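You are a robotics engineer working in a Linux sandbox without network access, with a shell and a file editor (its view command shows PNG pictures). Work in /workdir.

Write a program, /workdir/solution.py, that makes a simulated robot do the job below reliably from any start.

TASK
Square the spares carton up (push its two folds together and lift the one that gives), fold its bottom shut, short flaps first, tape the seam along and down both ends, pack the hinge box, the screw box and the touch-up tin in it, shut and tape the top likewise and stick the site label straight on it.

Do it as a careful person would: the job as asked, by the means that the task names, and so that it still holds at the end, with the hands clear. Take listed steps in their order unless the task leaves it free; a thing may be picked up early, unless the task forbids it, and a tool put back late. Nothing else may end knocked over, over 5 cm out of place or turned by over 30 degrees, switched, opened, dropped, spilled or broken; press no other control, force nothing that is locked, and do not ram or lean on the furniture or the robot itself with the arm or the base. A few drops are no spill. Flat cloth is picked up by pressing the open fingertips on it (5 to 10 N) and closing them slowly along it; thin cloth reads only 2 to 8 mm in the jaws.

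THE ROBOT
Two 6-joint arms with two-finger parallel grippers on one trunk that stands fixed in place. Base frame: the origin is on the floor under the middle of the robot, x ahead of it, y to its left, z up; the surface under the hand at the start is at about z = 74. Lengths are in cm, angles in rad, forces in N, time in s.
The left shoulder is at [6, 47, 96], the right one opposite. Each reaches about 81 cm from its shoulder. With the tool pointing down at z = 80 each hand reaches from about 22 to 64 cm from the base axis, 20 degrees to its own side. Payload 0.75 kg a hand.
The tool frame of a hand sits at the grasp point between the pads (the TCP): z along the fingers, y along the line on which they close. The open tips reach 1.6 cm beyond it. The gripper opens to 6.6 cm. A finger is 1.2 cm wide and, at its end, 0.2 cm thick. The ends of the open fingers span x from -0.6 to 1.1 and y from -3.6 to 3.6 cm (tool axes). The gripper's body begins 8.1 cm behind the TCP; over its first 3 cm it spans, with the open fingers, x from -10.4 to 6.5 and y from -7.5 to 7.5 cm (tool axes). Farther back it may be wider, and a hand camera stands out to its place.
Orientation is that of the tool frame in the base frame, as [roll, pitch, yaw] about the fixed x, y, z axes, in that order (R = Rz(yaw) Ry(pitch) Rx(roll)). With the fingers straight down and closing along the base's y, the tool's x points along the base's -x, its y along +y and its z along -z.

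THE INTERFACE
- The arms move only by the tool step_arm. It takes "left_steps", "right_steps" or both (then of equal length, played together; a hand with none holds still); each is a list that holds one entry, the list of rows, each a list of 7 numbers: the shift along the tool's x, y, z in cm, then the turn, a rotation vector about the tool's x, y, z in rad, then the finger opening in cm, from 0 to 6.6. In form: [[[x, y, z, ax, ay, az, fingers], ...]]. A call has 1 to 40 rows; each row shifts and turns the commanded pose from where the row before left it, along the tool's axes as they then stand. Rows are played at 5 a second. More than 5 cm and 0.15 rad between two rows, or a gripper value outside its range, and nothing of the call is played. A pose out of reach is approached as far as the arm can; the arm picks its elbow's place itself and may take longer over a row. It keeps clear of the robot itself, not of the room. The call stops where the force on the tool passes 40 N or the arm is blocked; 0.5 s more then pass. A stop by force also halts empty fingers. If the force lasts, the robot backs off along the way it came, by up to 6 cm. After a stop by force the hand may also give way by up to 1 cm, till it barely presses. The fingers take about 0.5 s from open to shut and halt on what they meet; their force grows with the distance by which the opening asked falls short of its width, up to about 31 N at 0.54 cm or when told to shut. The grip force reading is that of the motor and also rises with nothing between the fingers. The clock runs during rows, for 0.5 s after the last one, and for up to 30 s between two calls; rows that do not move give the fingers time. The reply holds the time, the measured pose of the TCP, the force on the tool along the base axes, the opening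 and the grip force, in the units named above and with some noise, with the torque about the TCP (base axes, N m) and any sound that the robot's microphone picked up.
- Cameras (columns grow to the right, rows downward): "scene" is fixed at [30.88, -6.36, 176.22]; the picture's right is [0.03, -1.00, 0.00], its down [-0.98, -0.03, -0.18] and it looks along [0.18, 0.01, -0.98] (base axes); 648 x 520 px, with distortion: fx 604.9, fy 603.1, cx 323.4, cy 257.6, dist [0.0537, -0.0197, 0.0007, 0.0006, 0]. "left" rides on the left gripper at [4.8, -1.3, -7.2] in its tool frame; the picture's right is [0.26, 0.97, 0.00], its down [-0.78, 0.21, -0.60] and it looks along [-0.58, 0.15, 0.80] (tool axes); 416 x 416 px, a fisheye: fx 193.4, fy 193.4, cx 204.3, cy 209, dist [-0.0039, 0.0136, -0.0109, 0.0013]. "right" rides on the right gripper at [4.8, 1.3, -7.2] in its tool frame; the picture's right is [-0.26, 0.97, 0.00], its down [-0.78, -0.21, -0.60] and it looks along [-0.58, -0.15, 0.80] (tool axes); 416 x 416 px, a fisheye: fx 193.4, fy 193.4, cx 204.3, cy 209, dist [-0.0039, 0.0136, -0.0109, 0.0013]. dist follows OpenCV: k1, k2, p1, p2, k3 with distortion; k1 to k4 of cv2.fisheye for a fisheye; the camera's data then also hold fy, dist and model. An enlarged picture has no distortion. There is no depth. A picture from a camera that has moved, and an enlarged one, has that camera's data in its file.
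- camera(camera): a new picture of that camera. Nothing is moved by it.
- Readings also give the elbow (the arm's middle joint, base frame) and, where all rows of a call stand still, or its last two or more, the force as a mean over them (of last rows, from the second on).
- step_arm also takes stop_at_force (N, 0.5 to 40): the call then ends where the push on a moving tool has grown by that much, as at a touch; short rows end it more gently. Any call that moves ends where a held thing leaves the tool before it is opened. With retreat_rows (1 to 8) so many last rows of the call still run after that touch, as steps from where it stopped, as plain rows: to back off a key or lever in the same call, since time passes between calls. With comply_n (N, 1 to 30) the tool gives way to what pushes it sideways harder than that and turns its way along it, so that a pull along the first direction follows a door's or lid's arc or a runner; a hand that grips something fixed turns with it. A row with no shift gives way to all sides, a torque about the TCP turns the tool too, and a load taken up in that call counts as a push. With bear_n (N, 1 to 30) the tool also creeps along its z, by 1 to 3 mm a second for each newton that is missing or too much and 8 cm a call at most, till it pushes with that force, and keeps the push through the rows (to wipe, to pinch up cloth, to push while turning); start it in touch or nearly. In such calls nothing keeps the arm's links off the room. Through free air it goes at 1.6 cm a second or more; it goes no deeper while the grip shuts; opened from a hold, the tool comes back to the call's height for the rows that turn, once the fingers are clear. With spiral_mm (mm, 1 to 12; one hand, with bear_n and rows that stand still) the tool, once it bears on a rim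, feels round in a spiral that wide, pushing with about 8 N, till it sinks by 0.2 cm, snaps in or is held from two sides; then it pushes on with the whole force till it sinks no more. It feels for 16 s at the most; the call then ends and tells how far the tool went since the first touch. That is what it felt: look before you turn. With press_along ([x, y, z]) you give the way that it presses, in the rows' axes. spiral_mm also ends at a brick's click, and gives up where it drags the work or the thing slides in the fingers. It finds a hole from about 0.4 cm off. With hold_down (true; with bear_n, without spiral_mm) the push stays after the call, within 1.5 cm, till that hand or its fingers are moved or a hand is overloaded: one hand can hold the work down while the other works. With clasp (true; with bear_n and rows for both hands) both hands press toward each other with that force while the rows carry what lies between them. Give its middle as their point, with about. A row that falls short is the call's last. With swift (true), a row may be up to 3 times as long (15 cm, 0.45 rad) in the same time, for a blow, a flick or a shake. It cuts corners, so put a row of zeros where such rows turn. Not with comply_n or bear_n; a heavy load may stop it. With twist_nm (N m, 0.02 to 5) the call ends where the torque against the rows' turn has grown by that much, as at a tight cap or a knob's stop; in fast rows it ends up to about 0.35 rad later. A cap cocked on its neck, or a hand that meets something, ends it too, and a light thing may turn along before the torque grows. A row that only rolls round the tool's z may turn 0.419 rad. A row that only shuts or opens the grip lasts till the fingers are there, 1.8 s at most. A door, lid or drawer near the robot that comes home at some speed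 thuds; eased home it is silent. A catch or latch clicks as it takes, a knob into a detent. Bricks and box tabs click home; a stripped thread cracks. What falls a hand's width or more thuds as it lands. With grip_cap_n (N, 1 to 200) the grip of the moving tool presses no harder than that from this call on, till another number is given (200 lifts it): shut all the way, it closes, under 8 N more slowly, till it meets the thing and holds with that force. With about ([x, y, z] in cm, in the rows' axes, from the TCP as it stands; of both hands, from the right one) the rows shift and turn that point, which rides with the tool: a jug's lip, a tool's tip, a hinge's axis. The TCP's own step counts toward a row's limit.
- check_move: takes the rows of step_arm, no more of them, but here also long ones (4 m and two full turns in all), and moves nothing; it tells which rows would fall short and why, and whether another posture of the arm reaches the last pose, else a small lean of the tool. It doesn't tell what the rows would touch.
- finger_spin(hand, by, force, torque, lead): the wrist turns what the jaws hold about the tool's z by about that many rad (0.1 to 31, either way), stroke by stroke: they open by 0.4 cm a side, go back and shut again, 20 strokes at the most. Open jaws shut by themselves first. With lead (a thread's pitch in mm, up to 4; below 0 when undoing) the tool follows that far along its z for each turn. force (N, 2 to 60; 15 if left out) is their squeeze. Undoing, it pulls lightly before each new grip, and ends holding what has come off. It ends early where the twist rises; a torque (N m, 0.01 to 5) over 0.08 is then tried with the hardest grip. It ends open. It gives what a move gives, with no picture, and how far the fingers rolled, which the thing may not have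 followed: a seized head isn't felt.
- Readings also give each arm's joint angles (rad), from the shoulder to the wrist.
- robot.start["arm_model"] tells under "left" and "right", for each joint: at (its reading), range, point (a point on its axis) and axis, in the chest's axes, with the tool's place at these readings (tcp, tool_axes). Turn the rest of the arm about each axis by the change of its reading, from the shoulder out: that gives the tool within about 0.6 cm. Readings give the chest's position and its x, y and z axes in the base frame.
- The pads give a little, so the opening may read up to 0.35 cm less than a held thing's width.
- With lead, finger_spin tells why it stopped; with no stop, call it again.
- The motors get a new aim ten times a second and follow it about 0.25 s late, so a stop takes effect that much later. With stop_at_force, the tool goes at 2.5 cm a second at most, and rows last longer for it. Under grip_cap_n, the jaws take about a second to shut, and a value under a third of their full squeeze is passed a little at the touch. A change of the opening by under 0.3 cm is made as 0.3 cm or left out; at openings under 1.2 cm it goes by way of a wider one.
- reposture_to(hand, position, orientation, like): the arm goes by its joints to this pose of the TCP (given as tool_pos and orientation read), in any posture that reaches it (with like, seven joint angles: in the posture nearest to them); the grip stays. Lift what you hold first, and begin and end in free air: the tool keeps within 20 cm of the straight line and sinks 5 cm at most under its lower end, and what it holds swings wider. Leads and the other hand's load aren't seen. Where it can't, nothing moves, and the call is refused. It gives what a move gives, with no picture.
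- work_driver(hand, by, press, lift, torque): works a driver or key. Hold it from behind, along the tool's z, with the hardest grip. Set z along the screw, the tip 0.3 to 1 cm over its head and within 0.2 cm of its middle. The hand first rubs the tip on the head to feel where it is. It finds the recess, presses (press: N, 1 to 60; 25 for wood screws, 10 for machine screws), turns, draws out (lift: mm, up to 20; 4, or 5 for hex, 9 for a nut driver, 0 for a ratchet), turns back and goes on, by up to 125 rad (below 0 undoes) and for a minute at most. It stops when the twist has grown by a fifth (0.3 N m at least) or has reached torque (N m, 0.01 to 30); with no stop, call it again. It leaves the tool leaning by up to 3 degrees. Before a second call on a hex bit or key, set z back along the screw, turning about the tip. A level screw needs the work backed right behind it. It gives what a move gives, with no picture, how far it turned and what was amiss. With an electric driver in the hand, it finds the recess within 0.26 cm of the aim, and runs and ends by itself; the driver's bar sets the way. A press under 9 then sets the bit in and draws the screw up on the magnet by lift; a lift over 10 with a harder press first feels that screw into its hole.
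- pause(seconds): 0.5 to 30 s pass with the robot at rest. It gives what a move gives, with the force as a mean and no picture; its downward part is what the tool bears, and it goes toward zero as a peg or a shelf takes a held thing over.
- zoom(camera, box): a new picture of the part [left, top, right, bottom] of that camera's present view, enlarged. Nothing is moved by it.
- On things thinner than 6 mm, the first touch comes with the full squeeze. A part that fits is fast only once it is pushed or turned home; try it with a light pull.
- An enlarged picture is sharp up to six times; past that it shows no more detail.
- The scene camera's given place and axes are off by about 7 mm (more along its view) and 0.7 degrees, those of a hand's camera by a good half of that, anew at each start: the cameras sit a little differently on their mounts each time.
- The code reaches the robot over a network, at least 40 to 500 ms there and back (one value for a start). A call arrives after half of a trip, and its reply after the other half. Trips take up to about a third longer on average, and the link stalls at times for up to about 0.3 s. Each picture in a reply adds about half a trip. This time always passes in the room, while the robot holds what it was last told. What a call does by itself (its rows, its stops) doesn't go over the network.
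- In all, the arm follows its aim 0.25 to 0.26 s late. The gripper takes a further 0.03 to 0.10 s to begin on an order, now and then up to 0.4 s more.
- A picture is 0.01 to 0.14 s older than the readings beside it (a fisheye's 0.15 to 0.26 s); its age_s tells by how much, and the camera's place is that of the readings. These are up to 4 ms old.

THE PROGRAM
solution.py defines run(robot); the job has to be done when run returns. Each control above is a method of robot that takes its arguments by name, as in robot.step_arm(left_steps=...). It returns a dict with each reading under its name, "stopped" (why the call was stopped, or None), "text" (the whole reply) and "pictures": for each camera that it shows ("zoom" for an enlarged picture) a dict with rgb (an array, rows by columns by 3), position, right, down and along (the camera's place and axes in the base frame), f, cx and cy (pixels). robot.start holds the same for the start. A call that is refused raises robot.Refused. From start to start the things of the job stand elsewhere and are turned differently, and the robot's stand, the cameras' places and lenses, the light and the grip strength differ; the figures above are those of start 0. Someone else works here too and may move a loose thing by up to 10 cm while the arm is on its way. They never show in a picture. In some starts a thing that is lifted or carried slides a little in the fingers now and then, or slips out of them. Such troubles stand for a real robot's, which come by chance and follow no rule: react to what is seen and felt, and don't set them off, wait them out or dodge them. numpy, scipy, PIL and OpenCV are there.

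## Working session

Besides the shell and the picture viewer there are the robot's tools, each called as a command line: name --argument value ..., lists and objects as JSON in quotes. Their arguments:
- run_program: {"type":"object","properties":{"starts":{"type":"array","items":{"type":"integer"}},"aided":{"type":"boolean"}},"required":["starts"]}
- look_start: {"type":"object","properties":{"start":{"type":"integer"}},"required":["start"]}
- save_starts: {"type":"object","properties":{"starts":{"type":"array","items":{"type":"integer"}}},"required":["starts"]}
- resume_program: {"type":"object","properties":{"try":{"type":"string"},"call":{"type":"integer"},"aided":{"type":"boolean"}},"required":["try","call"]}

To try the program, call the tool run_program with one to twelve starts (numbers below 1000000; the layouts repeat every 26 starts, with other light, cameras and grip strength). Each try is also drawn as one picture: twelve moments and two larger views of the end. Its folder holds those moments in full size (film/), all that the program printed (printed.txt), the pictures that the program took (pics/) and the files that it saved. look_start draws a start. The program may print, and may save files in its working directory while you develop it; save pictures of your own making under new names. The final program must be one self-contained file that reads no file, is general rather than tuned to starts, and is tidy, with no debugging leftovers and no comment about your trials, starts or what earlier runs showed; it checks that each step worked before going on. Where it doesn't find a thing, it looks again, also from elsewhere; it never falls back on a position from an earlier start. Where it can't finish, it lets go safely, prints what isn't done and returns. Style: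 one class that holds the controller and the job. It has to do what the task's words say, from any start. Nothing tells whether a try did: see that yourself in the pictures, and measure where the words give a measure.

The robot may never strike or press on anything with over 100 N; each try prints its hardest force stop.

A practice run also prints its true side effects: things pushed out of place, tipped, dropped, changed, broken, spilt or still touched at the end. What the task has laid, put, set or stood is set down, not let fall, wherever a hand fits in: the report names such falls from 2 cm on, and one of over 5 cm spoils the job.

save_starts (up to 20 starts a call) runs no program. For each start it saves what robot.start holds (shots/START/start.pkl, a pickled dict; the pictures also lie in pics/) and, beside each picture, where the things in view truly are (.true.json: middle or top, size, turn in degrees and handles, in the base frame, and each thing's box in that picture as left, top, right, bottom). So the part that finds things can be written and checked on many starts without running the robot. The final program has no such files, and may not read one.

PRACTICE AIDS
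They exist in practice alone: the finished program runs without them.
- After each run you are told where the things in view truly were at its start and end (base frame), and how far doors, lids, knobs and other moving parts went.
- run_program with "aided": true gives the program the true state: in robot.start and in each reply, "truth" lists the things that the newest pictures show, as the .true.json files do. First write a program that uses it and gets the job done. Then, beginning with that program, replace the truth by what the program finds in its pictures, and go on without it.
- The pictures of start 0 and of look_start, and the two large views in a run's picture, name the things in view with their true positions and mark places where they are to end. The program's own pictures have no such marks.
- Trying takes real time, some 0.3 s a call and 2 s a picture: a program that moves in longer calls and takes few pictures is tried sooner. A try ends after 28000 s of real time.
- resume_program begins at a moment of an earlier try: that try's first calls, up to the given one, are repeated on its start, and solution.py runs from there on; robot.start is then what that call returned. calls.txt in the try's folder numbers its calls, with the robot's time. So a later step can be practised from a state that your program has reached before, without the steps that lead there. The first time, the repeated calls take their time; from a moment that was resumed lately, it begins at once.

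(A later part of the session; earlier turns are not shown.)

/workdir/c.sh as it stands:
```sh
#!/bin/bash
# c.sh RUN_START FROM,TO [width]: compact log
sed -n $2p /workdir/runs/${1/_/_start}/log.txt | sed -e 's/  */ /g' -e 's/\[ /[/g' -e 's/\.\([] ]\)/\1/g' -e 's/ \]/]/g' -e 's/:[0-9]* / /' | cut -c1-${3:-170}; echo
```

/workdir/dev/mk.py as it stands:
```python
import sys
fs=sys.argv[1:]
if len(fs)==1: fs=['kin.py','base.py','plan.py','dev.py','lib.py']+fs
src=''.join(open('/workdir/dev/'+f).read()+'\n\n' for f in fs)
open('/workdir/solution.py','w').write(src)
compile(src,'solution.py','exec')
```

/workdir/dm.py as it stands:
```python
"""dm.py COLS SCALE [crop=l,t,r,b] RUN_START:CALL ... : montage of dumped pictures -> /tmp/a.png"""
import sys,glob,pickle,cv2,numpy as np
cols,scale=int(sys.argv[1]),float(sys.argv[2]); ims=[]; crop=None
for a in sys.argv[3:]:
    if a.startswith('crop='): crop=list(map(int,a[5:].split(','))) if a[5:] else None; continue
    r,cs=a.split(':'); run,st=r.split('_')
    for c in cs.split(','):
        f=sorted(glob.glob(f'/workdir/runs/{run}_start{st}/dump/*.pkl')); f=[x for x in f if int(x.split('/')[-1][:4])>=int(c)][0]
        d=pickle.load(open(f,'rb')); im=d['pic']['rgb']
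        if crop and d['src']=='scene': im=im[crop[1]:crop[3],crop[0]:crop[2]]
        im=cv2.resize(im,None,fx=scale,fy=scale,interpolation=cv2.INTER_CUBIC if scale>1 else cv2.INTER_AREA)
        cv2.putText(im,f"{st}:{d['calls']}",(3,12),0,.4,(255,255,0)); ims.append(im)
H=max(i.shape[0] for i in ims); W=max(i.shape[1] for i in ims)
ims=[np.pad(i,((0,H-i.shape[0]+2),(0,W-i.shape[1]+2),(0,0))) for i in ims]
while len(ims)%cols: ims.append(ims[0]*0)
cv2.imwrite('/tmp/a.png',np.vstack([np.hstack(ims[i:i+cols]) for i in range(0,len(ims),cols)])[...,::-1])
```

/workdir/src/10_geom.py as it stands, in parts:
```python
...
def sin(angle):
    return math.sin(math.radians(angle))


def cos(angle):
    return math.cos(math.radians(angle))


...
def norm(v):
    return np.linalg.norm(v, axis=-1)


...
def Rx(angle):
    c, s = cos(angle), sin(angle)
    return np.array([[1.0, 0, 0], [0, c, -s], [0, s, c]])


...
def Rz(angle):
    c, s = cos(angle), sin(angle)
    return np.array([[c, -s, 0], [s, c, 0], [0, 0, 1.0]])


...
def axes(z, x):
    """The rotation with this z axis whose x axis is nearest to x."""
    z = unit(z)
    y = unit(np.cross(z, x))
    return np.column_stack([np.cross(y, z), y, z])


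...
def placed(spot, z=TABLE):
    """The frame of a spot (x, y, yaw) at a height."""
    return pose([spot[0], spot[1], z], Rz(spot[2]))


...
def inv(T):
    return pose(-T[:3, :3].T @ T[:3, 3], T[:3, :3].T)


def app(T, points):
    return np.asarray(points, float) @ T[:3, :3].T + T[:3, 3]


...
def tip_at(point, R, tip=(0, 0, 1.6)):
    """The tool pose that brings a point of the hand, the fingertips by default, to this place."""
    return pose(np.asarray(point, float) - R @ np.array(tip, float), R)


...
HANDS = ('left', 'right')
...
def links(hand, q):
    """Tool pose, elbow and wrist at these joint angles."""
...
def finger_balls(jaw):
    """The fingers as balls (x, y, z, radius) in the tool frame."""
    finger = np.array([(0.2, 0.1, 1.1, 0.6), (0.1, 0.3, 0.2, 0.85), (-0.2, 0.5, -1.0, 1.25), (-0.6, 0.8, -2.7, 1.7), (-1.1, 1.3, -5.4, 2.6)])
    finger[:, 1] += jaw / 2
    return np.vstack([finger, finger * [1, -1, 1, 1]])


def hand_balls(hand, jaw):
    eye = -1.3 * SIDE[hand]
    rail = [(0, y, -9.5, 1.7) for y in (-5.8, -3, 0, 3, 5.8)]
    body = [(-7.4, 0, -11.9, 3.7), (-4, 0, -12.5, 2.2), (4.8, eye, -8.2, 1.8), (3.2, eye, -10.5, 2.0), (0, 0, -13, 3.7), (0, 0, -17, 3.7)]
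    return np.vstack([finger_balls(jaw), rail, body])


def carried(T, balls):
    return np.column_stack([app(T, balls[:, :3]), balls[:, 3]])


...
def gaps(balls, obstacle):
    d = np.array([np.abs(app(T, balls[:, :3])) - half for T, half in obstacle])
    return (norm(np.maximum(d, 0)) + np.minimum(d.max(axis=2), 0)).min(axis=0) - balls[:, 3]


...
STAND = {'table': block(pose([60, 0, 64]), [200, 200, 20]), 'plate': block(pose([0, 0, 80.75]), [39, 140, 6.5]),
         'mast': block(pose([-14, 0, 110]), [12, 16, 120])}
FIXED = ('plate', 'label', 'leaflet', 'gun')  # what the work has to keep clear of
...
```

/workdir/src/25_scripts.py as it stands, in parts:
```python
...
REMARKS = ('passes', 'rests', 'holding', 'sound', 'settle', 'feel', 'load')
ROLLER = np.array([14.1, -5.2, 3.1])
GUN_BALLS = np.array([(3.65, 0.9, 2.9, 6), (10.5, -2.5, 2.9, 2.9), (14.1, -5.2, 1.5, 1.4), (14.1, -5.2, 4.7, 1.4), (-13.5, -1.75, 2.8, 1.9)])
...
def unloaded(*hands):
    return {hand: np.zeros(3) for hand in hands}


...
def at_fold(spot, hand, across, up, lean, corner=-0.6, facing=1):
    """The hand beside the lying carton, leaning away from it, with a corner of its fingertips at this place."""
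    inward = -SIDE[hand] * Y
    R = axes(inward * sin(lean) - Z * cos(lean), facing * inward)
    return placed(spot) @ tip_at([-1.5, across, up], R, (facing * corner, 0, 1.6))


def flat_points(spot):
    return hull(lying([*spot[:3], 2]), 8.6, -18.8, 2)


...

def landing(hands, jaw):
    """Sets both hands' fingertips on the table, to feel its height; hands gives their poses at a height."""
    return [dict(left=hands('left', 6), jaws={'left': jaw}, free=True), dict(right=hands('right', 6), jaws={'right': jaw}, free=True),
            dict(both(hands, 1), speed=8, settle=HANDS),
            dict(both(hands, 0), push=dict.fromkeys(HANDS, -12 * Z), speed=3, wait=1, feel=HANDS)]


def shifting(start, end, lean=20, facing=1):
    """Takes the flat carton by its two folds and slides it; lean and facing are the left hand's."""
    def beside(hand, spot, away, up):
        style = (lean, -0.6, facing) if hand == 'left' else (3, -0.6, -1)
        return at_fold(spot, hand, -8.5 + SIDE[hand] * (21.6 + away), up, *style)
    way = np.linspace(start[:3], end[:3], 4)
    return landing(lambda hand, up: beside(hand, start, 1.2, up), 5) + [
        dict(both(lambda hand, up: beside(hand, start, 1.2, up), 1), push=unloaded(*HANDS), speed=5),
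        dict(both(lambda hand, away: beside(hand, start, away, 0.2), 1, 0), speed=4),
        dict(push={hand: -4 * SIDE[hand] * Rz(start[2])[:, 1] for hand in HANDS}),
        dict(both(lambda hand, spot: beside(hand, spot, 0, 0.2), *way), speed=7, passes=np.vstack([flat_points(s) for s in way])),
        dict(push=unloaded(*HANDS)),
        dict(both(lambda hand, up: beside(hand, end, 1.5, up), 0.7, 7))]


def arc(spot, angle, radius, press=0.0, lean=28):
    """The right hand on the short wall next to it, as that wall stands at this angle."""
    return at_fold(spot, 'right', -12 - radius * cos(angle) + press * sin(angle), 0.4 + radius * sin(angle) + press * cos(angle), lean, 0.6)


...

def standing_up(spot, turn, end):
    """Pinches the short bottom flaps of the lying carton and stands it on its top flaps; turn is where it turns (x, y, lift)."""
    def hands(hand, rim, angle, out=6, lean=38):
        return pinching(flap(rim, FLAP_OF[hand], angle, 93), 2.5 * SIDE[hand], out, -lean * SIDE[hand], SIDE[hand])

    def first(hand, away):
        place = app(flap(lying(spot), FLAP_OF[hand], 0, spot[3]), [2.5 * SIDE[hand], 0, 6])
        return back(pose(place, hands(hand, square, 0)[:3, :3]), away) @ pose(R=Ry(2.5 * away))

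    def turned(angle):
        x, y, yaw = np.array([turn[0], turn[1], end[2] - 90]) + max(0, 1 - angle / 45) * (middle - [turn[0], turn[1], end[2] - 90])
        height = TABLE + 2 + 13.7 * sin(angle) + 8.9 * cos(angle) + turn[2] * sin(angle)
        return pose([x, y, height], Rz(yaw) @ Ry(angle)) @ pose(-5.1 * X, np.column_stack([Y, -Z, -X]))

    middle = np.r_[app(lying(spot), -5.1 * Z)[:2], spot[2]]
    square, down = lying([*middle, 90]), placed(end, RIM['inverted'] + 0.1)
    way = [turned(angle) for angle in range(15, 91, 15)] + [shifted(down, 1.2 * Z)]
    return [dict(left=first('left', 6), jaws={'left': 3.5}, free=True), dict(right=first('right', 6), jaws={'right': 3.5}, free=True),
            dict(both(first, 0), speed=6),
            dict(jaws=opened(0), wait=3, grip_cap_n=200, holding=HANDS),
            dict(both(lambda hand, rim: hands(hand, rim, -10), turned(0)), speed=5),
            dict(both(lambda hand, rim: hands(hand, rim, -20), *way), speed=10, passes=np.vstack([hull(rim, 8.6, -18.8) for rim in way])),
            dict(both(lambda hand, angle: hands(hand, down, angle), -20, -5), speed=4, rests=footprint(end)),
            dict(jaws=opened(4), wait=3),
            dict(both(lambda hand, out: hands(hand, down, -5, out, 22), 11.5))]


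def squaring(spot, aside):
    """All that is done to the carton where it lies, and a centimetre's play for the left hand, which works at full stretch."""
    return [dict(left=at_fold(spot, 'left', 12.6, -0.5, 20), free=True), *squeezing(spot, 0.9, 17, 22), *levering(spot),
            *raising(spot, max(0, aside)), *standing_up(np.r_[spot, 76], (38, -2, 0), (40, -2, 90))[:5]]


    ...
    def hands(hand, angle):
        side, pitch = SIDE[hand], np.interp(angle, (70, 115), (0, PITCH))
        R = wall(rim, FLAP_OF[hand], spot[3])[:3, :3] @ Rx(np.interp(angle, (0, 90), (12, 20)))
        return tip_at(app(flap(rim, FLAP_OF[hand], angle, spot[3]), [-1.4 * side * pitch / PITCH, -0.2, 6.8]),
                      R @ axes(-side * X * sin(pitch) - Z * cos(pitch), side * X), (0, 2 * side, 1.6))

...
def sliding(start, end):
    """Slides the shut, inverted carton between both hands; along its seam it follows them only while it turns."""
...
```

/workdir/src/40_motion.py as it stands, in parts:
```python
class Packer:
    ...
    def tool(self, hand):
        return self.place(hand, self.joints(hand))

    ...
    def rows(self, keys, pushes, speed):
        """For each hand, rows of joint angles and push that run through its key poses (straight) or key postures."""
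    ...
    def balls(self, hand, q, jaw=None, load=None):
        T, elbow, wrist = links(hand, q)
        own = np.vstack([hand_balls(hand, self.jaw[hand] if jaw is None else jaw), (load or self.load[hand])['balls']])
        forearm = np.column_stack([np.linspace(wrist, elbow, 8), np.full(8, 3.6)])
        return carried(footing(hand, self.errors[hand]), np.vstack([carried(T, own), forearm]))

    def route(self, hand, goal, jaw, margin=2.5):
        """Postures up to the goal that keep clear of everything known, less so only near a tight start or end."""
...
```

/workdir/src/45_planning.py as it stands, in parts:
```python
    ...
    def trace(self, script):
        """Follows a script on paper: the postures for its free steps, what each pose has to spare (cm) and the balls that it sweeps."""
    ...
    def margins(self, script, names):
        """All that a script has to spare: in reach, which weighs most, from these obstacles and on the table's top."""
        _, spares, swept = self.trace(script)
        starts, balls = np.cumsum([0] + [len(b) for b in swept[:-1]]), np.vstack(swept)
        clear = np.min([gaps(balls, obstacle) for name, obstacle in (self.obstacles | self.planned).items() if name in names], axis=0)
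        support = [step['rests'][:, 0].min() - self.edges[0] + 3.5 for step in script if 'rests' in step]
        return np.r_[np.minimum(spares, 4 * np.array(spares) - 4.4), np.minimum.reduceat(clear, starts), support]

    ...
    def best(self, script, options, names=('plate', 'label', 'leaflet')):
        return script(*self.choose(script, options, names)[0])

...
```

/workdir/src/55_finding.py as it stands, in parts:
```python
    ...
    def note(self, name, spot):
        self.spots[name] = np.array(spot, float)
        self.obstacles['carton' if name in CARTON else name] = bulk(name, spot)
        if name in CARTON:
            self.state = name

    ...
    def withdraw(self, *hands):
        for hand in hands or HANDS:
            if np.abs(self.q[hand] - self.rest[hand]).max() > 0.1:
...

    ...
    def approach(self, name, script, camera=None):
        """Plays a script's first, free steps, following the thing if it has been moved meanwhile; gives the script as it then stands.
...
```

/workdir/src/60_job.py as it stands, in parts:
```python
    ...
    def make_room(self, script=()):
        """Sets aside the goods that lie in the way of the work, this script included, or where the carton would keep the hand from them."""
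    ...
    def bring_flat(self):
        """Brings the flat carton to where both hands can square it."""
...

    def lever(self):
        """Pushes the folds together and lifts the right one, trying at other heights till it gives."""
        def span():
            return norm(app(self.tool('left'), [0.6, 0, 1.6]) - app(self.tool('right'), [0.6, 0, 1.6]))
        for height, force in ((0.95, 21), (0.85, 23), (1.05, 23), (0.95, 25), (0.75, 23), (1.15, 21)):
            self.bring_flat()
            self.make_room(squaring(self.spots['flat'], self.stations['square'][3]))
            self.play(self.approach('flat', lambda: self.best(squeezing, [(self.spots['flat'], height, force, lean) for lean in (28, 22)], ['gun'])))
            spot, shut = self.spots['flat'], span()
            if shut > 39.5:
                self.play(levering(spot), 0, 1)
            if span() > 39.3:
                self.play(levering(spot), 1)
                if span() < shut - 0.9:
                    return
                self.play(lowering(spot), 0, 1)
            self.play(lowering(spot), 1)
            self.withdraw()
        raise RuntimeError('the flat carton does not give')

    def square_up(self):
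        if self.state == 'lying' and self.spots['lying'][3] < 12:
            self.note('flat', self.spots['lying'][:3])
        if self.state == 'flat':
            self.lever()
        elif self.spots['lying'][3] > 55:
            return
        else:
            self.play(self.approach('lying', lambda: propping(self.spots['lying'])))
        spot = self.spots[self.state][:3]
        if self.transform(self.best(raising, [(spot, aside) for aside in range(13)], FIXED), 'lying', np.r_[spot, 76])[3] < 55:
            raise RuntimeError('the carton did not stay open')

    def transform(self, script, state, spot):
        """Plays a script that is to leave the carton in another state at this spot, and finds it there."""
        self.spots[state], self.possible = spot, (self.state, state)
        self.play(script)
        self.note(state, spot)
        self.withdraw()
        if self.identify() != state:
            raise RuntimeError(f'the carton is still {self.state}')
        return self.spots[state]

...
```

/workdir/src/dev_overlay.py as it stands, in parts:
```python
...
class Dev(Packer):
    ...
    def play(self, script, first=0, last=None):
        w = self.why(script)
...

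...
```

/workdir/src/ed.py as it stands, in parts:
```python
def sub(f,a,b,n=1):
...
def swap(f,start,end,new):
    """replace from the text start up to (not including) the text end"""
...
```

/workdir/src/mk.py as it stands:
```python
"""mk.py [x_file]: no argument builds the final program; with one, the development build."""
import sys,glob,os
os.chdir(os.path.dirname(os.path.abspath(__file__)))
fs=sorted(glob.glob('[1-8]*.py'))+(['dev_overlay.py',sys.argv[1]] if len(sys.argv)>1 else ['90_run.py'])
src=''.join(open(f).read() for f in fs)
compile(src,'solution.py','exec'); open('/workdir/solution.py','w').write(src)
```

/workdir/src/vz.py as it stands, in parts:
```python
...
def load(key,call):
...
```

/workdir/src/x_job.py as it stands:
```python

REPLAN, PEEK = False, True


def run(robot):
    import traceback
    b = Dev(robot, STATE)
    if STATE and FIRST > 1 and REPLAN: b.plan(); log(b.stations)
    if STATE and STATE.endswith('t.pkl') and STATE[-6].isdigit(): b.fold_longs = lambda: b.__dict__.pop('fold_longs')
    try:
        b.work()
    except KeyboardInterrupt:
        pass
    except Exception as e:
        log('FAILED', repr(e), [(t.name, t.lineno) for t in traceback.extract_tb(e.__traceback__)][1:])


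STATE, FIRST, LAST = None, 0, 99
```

```bash
cd /workdir && ls runs/096_start35/dump | sed -n '/019/,/022/p' | tr '\n' ' '; python3 dm.py 3 1.3 096_35:183,214,215
```

```text
0019_left.pkl 0022_left.pkl 0190_left.pkl 0191_right.pkl 0192_scene.pkl 0195_left.pkl 0196_right.pkl 0197_scene.pkl 0210_left.pkl 0211_scene.pkl 0214_left.pkl 0215_right.pkl 0216_scene.pkl 0225_left.pkl 
```

View /tmp/a.png

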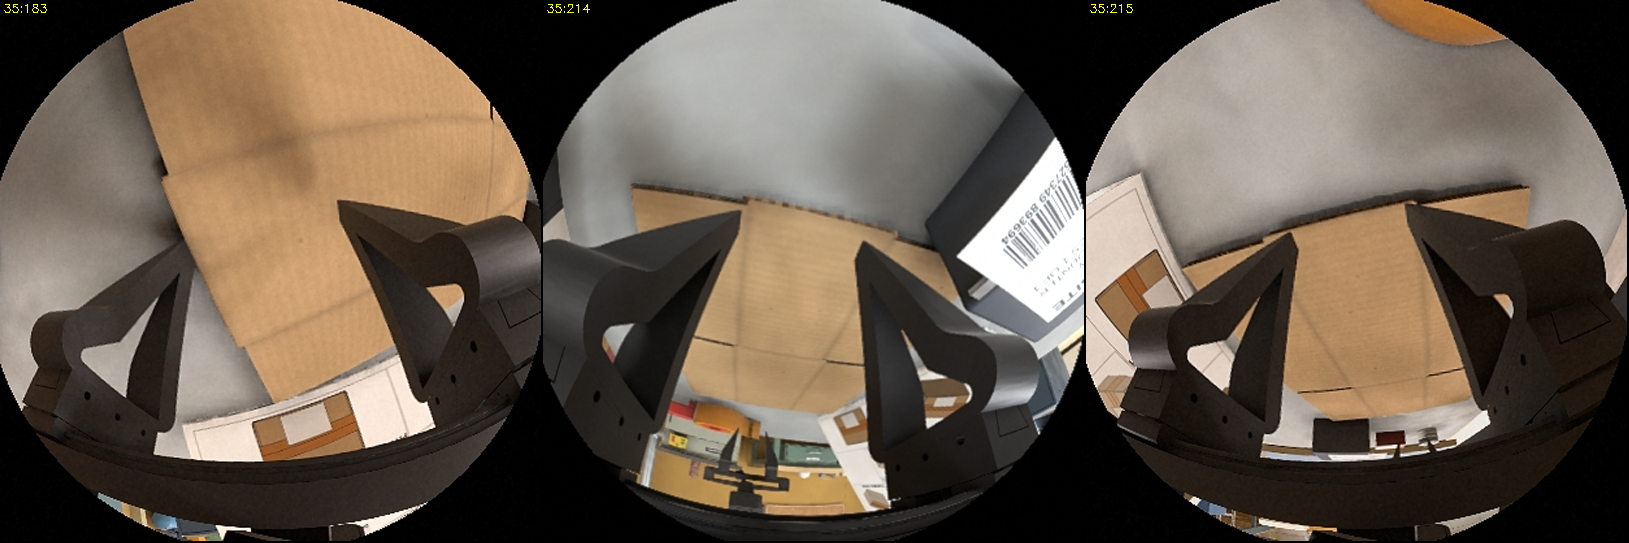

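```bash
cd /workdir && python3 - <<'E'
import pickle,numpy as np,solution as S
d=pickle.load(open('runs/096_start35/dump/0214_left.pkl','rb')); st=pickle.load(open('runs/096_start35/flat.pkl','rb'))
b=S.Dev(None,'runs/096_start35/flat.pkl'); b.now=d['now']
T=b.tool('left'); print(T.round(2)); T[:3,3]=[40.5,16.1,76.3]
B=S.carried(T,S.hand_balls('left',4.9))
for n,o in b.obstacles.items():
    g=S.gaps(B,o); print(n,g.min().round(2),g.argmin(),S.hand_balls('left',4.9)[g.argmin()])
print(b.spots); print(d['things'].get('label feeder'), d['things'].get('site label'))
L=S.placed(b.spots['label'])
for p in ((-3.3,-6,7.4),(-3.3,-4,7.4),(-3.3,0,7.4),(-5.7,-3.8,7.5)): print(p,S.app(S.inv(T)@L,p).round(1))
E
```

```text
[[-0.2   0.98  0.03 40.11]
 [ 0.97  0.21 -0.13 15.93]
 [-0.13  0.   -0.99 81.43]
 [ 0.    0.    0.    1.  ]]
table 0.58 5 [ 0.2  -2.55  1.1   0.6 ]
plate 13.45 10 [ 0.  -5.8 -9.5  1.7]
mast 41.62 10 [ 0.  -5.8 -9.5  1.7]
camera 82.51 20 [  0.    0.  -17.    3.7]
carton 3.48 2 [-0.2   2.95 -1.    1.25]
label 0.35 4 [-1.1   3.75 -5.4   2.6 ]
gun 44.02 15 [ -7.4   0.  -11.9   3.7]
screw box 9.9 17 [ 4.8 -1.3 -8.2  1.8]
tin 10.65 17 [ 4.8 -1.3 -8.2  1.8]
leaflet 19.71 4 [-1.1   3.75 -5.4   2.6 ]
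hinge box 16.76 14 [ 0.   5.8 -9.5  1.7]
{'flat': array([44.88,  0.17, 14.98]), 'label': array([50.49, 23.27,  0.34]), 'leaflet': array([65.93, -9.65,  0.  ]), 'gun': array([ 41.21, -43.07,   5.69]), 'hinge box': array([56.16, 37.04, -0.43]), 'screw box': array([ 42.35,  34.03, 181.  ]), 'tin': array([32.34, 34.46, -0.  ])}
{'name': 'label feeder', 'centre': [53.1, 22.9, 77.7], 'size': [12.0, 11.8, 7.5], 'yaw': -89.0, 'tilt': 0, 'foot_top_z': [74.0, 81.5], 'call': 214} {'name': 'site label', 'centre': [50.5, 22.9, 81.5], 'size': [7.6, 11.4, 0.0], 'yaw': -89.0, 'tilt': 0, 'foot_top_z': [81.4, 81.6], 'call': 214}
(-3.3, -6, 7.4) [-0.9  6.8 -5. ]
(-3.3, -4, 7.4) [ 1.   7.2 -5.3]
(-3.3, 0, 7.4) [ 4.9  8.  -5.8]
(-5.7, -3.8, 7.5) [ 1.7  4.9 -5.5]
```

```bash
cd /workdir/src && cat > /tmp/e1.py <<'E'
from ed import *
swap('25_scripts.py','def arc(spot','def standing_up','''def blade(spot, across, up, lean=18):
    """The right hand with the end of one pad at this place by the lying carton's right fold; its other finger is over the carton."""
    return placed(spot) @ tip_at([-1.5, across, up], axes(Y * sin(lean) - Z * cos(lean), -X), BLADE)


def arc(spot, angle, radius=16.8):
    """That pad in the groove of the right fold, as the wall under it stands at this angle."""
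    return blade(spot, -12 - radius * cos(angle), 0.4 + radius * sin(angle), np.interp(angle, (10, 90), (18, 32)))


def swinging(spot, angles, forces=(5,), brace=(0, 0), **more):
    """Swings the right fold through these angles, bearing along its wall with these forces; the left hand pushes against that and down."""
    R = Rz(spot[2])
    pushes = [R @ Rx(-angle) @ (0, force, 2.5) for angle, force in zip(angles, itertools.cycle(forces))]
    return dict(right=[arc(spot, angle) for angle in angles], push={'right': pushes, 'left': -R @ (0, *brace)}, speed=6) | more


def squeezing(spot, height):
    """Pushes the flat carton's folds together, each at the height of its crease; that of the right one is given."""
    across = Rz(spot[2])[:, 1]
    return landing(lambda hand, up: at_fold(spot, hand, 13.6, up, 20) if hand == 'left' else blade(spot, -30.7, up), (4, 6.6)) + [
        dict(right=blade(spot, -29.8, height + 0.9), push=unloaded('right'), speed=4),
        dict(right=blade(spot, -29.6, height + 0.2), speed=3, settle=['right']),
        dict(right=[blade(spot, -29.5, height), blade(spot, -28.5, height)], speed=2, steady=True, passes=flat_points(spot)),
        dict(push={'left': -12 * Z - 9 * across, 'right': 16 * across}, wait=1)]


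def levering(spot):
    """Lifts the right fold while it is still pushed."""
    return [swinging(spot, (9, 16, 25, 35), (15, 12, 8, 5), (7, 12), speed=3)]


def lowering(spot):
    """Lays the lifted fold down again."""
    return [swinging(spot, (24, 13, 4), brace=(3, 8)),
            dict(push=unloaded(*HANDS)),
            dict(left=[at_fold(spot, 'left', 14.5, up, 20) for up in (1, 7)], right=[blade(spot, -31, up) for up in (2, 7)])]


def propping(spot):
    """Takes hold of a carton that has sunk back halfway."""
    return [dict(left=at_fold(spot, 'left', 14.5, 6, 20), jaws={'left': 4}, free=True), dict(right=arc(spot, spot[3], 21), jaws={'right': 6.6}, free=True),
            dict(left=at_fold(spot, 'left', 13.4, 0, 20), right=arc(spot, spot[3], 18), speed=5, settle=['right']),
            swinging(spot, [spot[3] - 0.5], brace=(4, 5), speed=3)]


def raising(start, aside):
    """Swings the right fold up and far beyond square, as the card springs back; to have room for that, the carton is pushed aside meanwhile."""
    spot = np.r_[app(placed(start), -aside * Y)[:2], start[2]]
    home = ((spot, -24, 18), (spot, -20, 12), (spot, -15.3, 6.6), (start, -13.1, 6.8), (start, -20, 12), (start, -23, 23))
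    return [swinging(start, [max(45, start[3])], brace=(5, 0), left=at_fold(start, 'left', 13.4, 0.1, 20)),
            swinging(spot, [56], brace=(7, 0), left=at_fold(spot, 'left', 13.1, 0, 40)),
            swinging(spot, (66, 78, 90), brace=(3, 8)),
            swinging(spot, [90]),
            dict(left=[at_fold(spot, 'left', 15, 1, 40), at_fold(spot, 'left', 30, 19, 30)]),
            swinging(spot, (100, 110, 120, 130, 137), passes=app(placed(spot), [(x, y, 2) for x in np.linspace(-13.7, 13.7, 6) for y in (12, 16, 20)])),
            swinging(spot, (128, 116, 104, 92)),
            dict(right=[arc(spot, 80, 17.1), arc(spot, 70, 18), blade(spot, -21, 22, 32)], push=unloaded('right'), speed=8),
            *[dict(right=[at_fold(place, 'right', across, up, 45, 0.6) for place, across, up in home], jaws={'right': 4}, speed=10)] * (aside > 0)]


''')
sub('25_scripts.py','''def landing(hands, jaw):''','''def landing(hands, jaws):''')
sub('25_scripts.py',"""jaws={'left': jaw}, free=True), dict(right=hands('right', 6), jaws={'right': jaw}, free=True),""","""jaws={'left': jaws[0]}, free=True), dict(right=hands('right', 6), jaws={'right': jaws[1]}, free=True),""")
sub('25_scripts.py',"beside(hand, start, 1.2, up), 5) + [","beside(hand, start, 1.2, up), (5, 5)) + [")
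sub('25_scripts.py',"""*squeezing(spot, 0.9, 17, 22), *levering(spot),
            *raising(spot, max(0, aside)),""","""*squeezing(spot, 1), *levering(spot),
            *raising(np.r_[spot, 35], max(0, float(aside))),""")
sub('25_scripts.py',"ROLLER = np.array","BLADE = np.array([0, -3.3, 1.6])  # the end of a pad of the open hand\nROLLER = np.array")
sub('10_geom.py',"(-1.1, 1.3, -5.4, 2.6)","(-1.1, 1.8, -5.6, 2.7)")
swap('60_job.py','    def lever(self)','    def transform','''    def lever(self):
        """Pushes the folds together and lifts the right one. Pushed too low, it does not give; too high, the pad slips over it."""
        def span():
            return norm(app(self.tool('left'), [0.6, 0, 1.6]) - app(self.tool('right'), BLADE))
        height = 1.0
        for _ in range(8):
            self.bring_flat()
            self.make_room(squaring(self.spots['flat'], self.stations['square'][3]))
            self.play(self.approach('flat', lambda: squeezing(self.spots['flat'], height)))
            spot, shut = self.spots['flat'], span()
            if shut > 39.5:
                self.play(levering(spot))
                if 37.8 < span() < shut - 0.9:
                    return np.r_[spot, 35]
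                self.play(lowering(spot), 0, 1)
            height += 0.11 if span() > 39.5 else -0.14
            self.play(lowering(spot), 1)
            self.withdraw()
        raise RuntimeError('the flat carton does not give')

    def square_up(self):
        def script():
            steps = propping(self.spots['lying'])
            if self.margins(steps, FIXED).min() < -0.8:
                raise RuntimeError('there is no room for the hands by the half open carton')
            return steps
        if self.state == 'lying' and self.spots['lying'][3] < 12:
            self.note('flat', self.spots['lying'][:3])
        if self.state == 'flat':
            spot = self.lever()
        elif self.spots['lying'][3] > 55:
            return
        else:
            self.play(self.approach('lying', script))
            spot = self.spots['lying']
        if self.transform(self.best(raising, [(spot, aside) for aside in range(13)], FIXED), 'lying', np.r_[spot[:3], 72])[3] < 55:
            raise RuntimeError('the carton did not stay open')

''')
E
PYTHONPATH=. python3 /tmp/e1.py; cat ed.py; cd ..; ./c.sh 095_63 288,302 220
```

```text
def sub(f,a,b,n=1):
    f='/workdir/src/'+f; s=open(f).read(); assert s.count(a)>=1,(f,a)
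    if n==1: assert s.count(a)==1,(f,a,s.count(a))
    open(f,'w').write(s.replace(a,b))
def swap(f,start,end,new):
    """replace from the text start up to (not including) the text end"""
    f='/workdir/src/'+f; s=open(f).read(); i=s.index(start); j=s.index(end,i+1) if end else len(s); open(f,'w').write(s[:i]+new+s[j:])
[285] review R p[19.7 -57.2 107.7] e[-0.4 -0.1 -0.3] F[2 -1 2] w5.49
 find inverted share [0.9] [36.8 -10.6 145.2 88.2 90 90 90 90] true [36 -10.5 145 88.2 90 90 90.2 90.3]
 confirm tape 67788887888889999999999
 T | inside [36.0, -10.5, 92.1] y-35.0 tNone | spares [31.0, -17.6, 87.6] y-35.0 t90
== 7 call 286 t 633
[287] peek L p[19.7 5 98.3] e[0.1 -0.1 -0.5] F[-2 7 -1] w6.59
[289] peek L p[31 42.3 111.2] e[-0.3 0.3 -0.1] F[4 -0 2] w6.59
[290] peek R p[54.1 -25.7 97.6] e[0.1 0.4 -0.2] F[-5 -3 -1] w6.59
[292] peek R p[20 -57.3 107.5] e[-0.2 -0.2 -0.5] F[3 -1 2] w6.59
#### 7 turn_over t=655 cpu=39 mem=215
[293] turn_over L p[41 2.8 87.6] e[0.4 -0.2 -0.3] F[-5 4 2] w5.5
 NOTE 294 right hand out of reach, approached as far as the arm can row 21 (row 21: the arm would meet the robot's body; short by 0.9 cm and 0.105 rad)
[294] turn_over R p[23 -35 94.9] e[0 0 0] F[1 -2 1] w5.49
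TROUBLE a move ended early out of reach [('turn_over', 1891), ('approach', 1583), ('travel', 1235)]
 T bbf=90 fbf=90 lbf=90 rbf=90 ftf=1 ltf=-0 rtf=0 bw=92 lw=88 rw=88 | inside [36.0, -10.5, 92.1] y-35.0 tNone | spares [31.0, -17.6, 87.6] y-35.0 t90
```

```bash
cd /workdir/src && python3 mk.py x_job.py; cat pl.py dry.py dryall.sh; cd ..; python3 - <<'E'
import pickle,numpy as np,solution as S
b=S.Dev(None,'runs/095_start63/7.pkl')
print(b.stations, b.edges, b.errors['right'][:12].round(3))
s=S.sliding(b.spots['inverted'],b.stations['flip'])
post,sp,_=b.trace(s); b.q['left']=post[0]; b.jaw={'left':5.5,'right':6.6}
print(b.q['right'],post[1])
way=b.route('right',post[1],6.6)
p=b.rows({'right':way},{},18)['right']
for i,r in enumerate(p):
    B=b.balls('right',r[:6]); g=S.gaps(B,S.STAND['plate']); T,e,w=S.links('right',r[:6])
    print(i,r[:6].round(2),T[:3,3].round(1),'wrist',w.round(1),'elbow',e.round(1),g.min().round(1),g.argmin())
E
```

```text
exec(open('/workdir/src/vz.py').read())
LAY=pickle.load(open('/workdir/layouts.pkl','rb'))
def bench(i):
    b=Packer(R0(pickle.load(open(f'/workdir/shots/{i}/start.pkl','rb')))); sp,(f,l)=LAY[i]
    f=20.7 if i in (16,19) else 35.7 if i in (12,13,24) else 30.7 if i in (0,20,25) else 25.7
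    if i==1: l=48
    b.edges=(f,l); b.spots=dict(sp)
    for n,s in sp.items(): b.obstacles[n]=bulk(n,s)
    return b
def why(b,script,names=FIXED,lim=1.5):
    out={}
    def put(k,v):
        if v<lim: out[k]=min(out.get(k,9),round(float(v),1))
    post,_,_=b.trace(script)
    for h in HANDS:
        q=None; jaw=b.jaw[h]; load=b.load[h]
        for n,st in enumerate(script):
            jaw=st.get('jaws',{}).get(h,jaw); ps=st.get(h,[])
            for T in [ps] if isinstance(ps,np.ndarray) else ps:
                load=st.get('load',load); T=inv(footing(h,b.errors[h]))@T
                if st.get('free') or q is None:
                    q=post[n] if norm(b.place(h,post[n])[:3,3]-(footing(h,b.errors[h])@T)[:3,3])<2 else ik(h,T)[0]
                    sg=np.sign(q[4])
                q,r=ik_near(h,T,q); put(f'{h[0]}{n}reach',r+.3); put(f'{h[0]}{n}strength',strength(h,q,load['weight'])); m=q-b.errors[h][:6]; d=np.minimum(m-LIMITS[:,0],LIMITS[:,1]-m)
                put(f'{h[0]}{n}j{d.argmin()+1}',25*d.min()); put(f'{h[0]}{n}sing',np.interp(sg*q[4],(-2, 0.07, 0.14, 0.27, 2), (-40, 0.6, 0.8, 2, 40)))
                B=b.balls(h,q,jaw,load)
                for o in names:
                    if o in b.obstacles: g=gaps(B,b.obstacles[o]); put(f'{h[0]}{n}{o}#{g.argmin()}',g.min())
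    for n,st in enumerate(script):
        if 'passes' in st:
            for o in names:
                if o in b.obstacles: put(f'c{n}{o}',gap(np.column_stack([st['passes'],0*st['passes'][:,0]]),b.obstacles[o]))
        if 'rests' in st: put(f'rest{n}',st['rests'][:,0].min()-b.edges[0]+3.5)
    return ' '.join(f'{k}={v}' for k,v in out.items())
"""Whole job on a stand-in robot with perception stubbed: python3 dry.py LAYOUTS (uses ../solution.py dev build)."""
import sys,os,pickle,time,traceback,numpy as np
sys.path.insert(0,'/workdir/src'); import fake
LAY=pickle.load(open('/workdir/layouts.pkl','rb'))
src=compile(open('/workdir/solution.py').read(),'solution.py','exec')
for i in map(int,sys.argv[1:]):
    os.makedirs(f'/tmp/dry/{i}',exist_ok=True); os.chdir(f'/tmp/dry/{i}')
    if os.path.exists('log.txt'): os.remove('log.txt')
    G={'__name__':'solution'}; exec(src,G); Dev=G['Dev']; G['STIFFNESS']=G['STIFFNESS']*1e4; G['TRAIL_UP']=G['TRAIL_UP']*0; G['TRAIL_DOWN']=G['TRAIL_DOWN']*0
    class Dry(Dev):
        def survey(s):
            sp,(f,l)=LAY[i]
            f=20.7 if i in (16,19) else 35.7 if i in (12,13,24) else 30.7 if i in (0,20,25) else 25.7
            if i==1: l=48
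            s.edges=(f,l)
            for n,v in sp.items(): s.note(n,v)
            s.withdraw()
        def check_grip(s): pass
        def look(s,c): return {'camera':c}
        def seam(s,*a): return (0,0,0)
        def find(s,n,*a,**k): s.note(n,s.spots[n]); return True
        def seek(s,n,*a,**k): return (1 if n==s.state else 0), s.spots[n]
        def call(s,name,**k):
            r=Dev.call(s,name,**k); s.heard+=['rip','snap']; return r
        def width(s,h):
            if s.jaw[h]>0: return s.jaw[h]
            f=sys._getframe(1)
            if f.f_code.co_name=='check_width': return G['GOODS'][f.f_locals['name']][1]
            return 2.2 if f.f_code.co_name=='take_gun' or s.load[h]['weight'] else 0.25
        def confirm(s,*a): pass
        def shows(s,*a): return 0
        def label_error(s,*a): return np.zeros(3)
    if os.path.exists('/workdir/src/dry_extra.py'): exec(open('/workdir/src/dry_extra.py').read())
    G['Dev']=Dry; G['STATE'],G['FIRST'],G['LAST'],G['PEEK']=None,0,99,False; G['print']=lambda *a,**k: print(*a,**k) if k else None
    f=fake.Fake(G,pickle.load(open(f'/workdir/shots/{i}/start.pkl','rb'))); t=time.time()
    G['run'](f)
    bad=[l.strip()[:230] for l in open('log.txt') if l.startswith(('FAILED','TROUBLE','  tight'))]
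    bad=list(dict.fromkeys(bad))
    print(i,round(f.t),'s cpu',round(time.time()-t),*['\n    '+x for x in bad],flush=True)
#!/bin/bash
cd /workdir/src; export OMP_NUM_THREADS=1; a=(); b=(); n=0
for i in ${@:-$(seq 0 25)}; do ((n++%2)) && b+=($i) || a+=($i); done
timeout 560 python3 dry.py ${a[@]} >/tmp/o1 2>&1 & timeout 560 python3 dry.py ${b[@]} >/tmp/o2 2>&1; wait; cat /tmp/o1 /tmp/o2 | cut -c1-${W:-220}
{('shut', 'inverted'): array([ 36.39,  -9.49, 146.26]), ('shut', 'upright'): array([ 37.65,   2.68, 148.48]), 'square': array([ 43.79, -13.68,   1.45,   0.64]), ('crease', 'inverted'): array([39., -2., 90., 38., -2.,  1.]), 'flip': array([ 40., -10., 175.]), ('crease', 'upright'): array([39.1 , -0.78, 89.48])} (np.float64(25.75), np.float64(40.0)) [-0.01  0.02 -0.01  0.04 -0.04  0.   -0.14 -0.29  0.48  0.   -0.   -0.  ]
[-0.6  -0.75  2.15  0.    1.55  0.  ] [0.52 0.03 2.67 2.45 0.58 0.34]
0 [-0.6  -0.75  2.15  0.    1.55  0.  ] [ 20.3 -56.8 107.5] wrist [ 17.1 -54.6 127.1] elbow [ -7.3 -37.9 122. ] 22.3 5
1 [-0.58 -0.75  2.19  0.06  1.52  0.06] [ 21.2 -55.5 106.5] wrist [ 17.4 -54.4 126.1] elbow [ -7.6 -38.2 122. ] 21.0 5
2 [-0.55 -0.76  2.23  0.11  1.49  0.13] [ 21.9 -54.1 105.5] wrist [ 17.6 -54.1 125. ] elbow [ -7.9 -38.5 121.9] 19.8 5
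3 [-0.53 -0.76  2.26  0.17  1.45  0.19] [ 22.6 -52.8 104.6] wrist [ 17.7 -53.8 123.9] elbow [ -8.2 -38.8 121.8] 18.7 5
4 [-0.5  -0.77  2.3   0.23  1.42  0.26] [ 23.2 -51.4 103.7] wrist [ 17.8 -53.5 122.8] elbow [ -8.4 -39.1 121.8] 17.7 5
5 [-0.48 -0.77  2.34  0.28  1.39  0.32] [ 23.7 -50.  102.9] wrist [ 17.9 -53.2 121.8] elbow [ -8.7 -39.4 121.7] 16.8 5
6 [-0.45 -0.77  2.38  0.34  1.36  0.38] [ 24.1 -48.6 102.1] wrist [ 18.  -52.8 120.7] elbow [ -9.  -39.7 121.6] 15.9 5
7 [-0.43 -0.78  2.41  0.4   1.32  0.45] [ 24.5 -47.2 101.4] wrist [ 18.  -52.5 119.6] elbow [ -9.3 -40.  121.6] 15.1 5
8 [-0.4  -0.78  2.45  0.45  1.29  0.51] [ 24.7 -45.8 100.8] wrist [ 17.9 -52.1 118.5] elbow [ -9.5 -40.4 121.5] 14.5 5
9 [-0.38 -0.79  2.49  0.51  1.26  0.58] [ 24.9 -44.5 100.2] wrist [ 17.9 -51.7 117.5] elbow [ -9.8 -40.7 121.4] 13.8 5
10 [-0.35 -0.79  2.53  0.57  1.23  0.64] [ 25.  -43.3  99.6] wrist [ 17.7 -51.3 116.4] elbow [-10.  -41.1 121.4] 13.3 5
11 [-0.33 -0.79  2.57  0.62  1.19  0.7 ] [ 25.1 -42.1  99.1] wrist [ 17.6 -51.  115.3] elbow [-10.3 -41.4 121.3] 12.7 5
12 [-0.31 -0.8   2.6   0.68  1.16  0.77] [ 25.  -40.9  98.5] wrist [ 17.3 -50.6 114.3] elbow [-10.5 -41.8 121.2] 12.3 5
13 [-0.28 -0.8   2.64  0.74  1.13  0.83] [ 25.  -39.8  98. ] wrist [ 17.1 -50.2 113.2] elbow [-10.7 -42.2 121.2] 11.9 5
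14 [-0.26 -0.81  2.68  0.79  1.1   0.9 ] [ 24.9 -38.8  97.5] wrist [ 16.8 -49.8 112.2] elbow [-10.9 -42.6 121.1] 11.5 5
15 [-0.23 -0.81  2.72  0.85  1.06  0.96] [ 24.7 -37.9  97. ] wrist [ 16.5 -49.5 111.1] elbow [-11.1 -43.  121. ] 11.1 5
16 [-0.21 -0.81  2.75  0.91  1.03  1.02] [ 24.5 -37.1  96.5] wrist [ 16.1 -49.1 110.1] elbow [-11.3 -43.4 121. ] 10.8 5
17 [-0.18 -0.82  2.79  0.96  1.    1.09] [ 24.2 -36.3  96. ] wrist [ 15.6 -48.8 109.1] elbow [-11.5 -43.8 120.9] 10.5 5
18 [-0.16 -0.82  2.83  1.02  0.97  1.15] [ 23.9 -35.7  95.5] wrist [ 15.2 -48.5 108.1] elbow [-11.7 -44.2 120.8] 10.2 5
19 [-0.13 -0.83  2.87  1.08  0.93  1.22] [ 23.6 -35.1  94.9] wrist [ 14.7 -48.2 107.1] elbow [-11.8 -44.6 120.8] 9.3 15
20 [-0.11 -0.83  2.91  1.13  0.9   1.28] [ 23.3 -34.6  94.3] wrist [ 14.1 -47.9 106.2] elbow [-12.  -45.  120.7] 8.2 15
21 [-0.08 -0.83  2.94  1.19  0.87  1.34] [ 22.9 -34.2  93.7] wrist [ 13.5 -47.6 105.2] elbow [-12.1 -45.5 120.6] 7.3 15
22 [ 0.   -0.71  2.9   1.37  0.83  1.2 ] [ 24.6 -32.5  94.9] wrist [ 15.4 -47.  105.1] elbow [ -9.  -47.  122.7] 7.4 15
23 [ 0.09 -0.59  2.86  1.55  0.79  1.06] [ 26.4 -31.   95.4] wrist [ 17.1 -46.  104.8] elbow [ -5.6 -48.  124.3] 7.3 15
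24 [ 0.18 -0.46  2.83  1.73  0.75  0.91] [ 28.2 -29.4  95.2] wrist [ 18.8 -44.7 104.2] elbow [ -1.9 -48.4 125.5] 6.8 15
25 [ 0.26 -0.34  2.79  1.91  0.7   0.77] [ 29.8 -27.9  94.3] wrist [ 20.4 -43.1 103.2] elbow [  1.8 -48.1 126.3] 6.2 15
26 [ 0.35 -0.22  2.75  2.09  0.66  0.63] [ 31.2 -26.4  92.6] wrist [ 21.6 -41.3 102. ] elbow [  5.5 -47.2 126.6] 5.3 15
27 [ 0.44 -0.09  2.71  2.27  0.62  0.48] [ 32.1 -25.   90.2] wrist [ 22.5 -39.3 100.5] elbow [  8.9 -45.6 126.4] 4.2 15
28 [0.52 0.03 2.67 2.45 0.58 0.34] [ 32.4 -23.7  87.2] wrist [ 23.1 -37.1  98.7] elbow [ 12.  -43.5 125.8] 2.9 15
```

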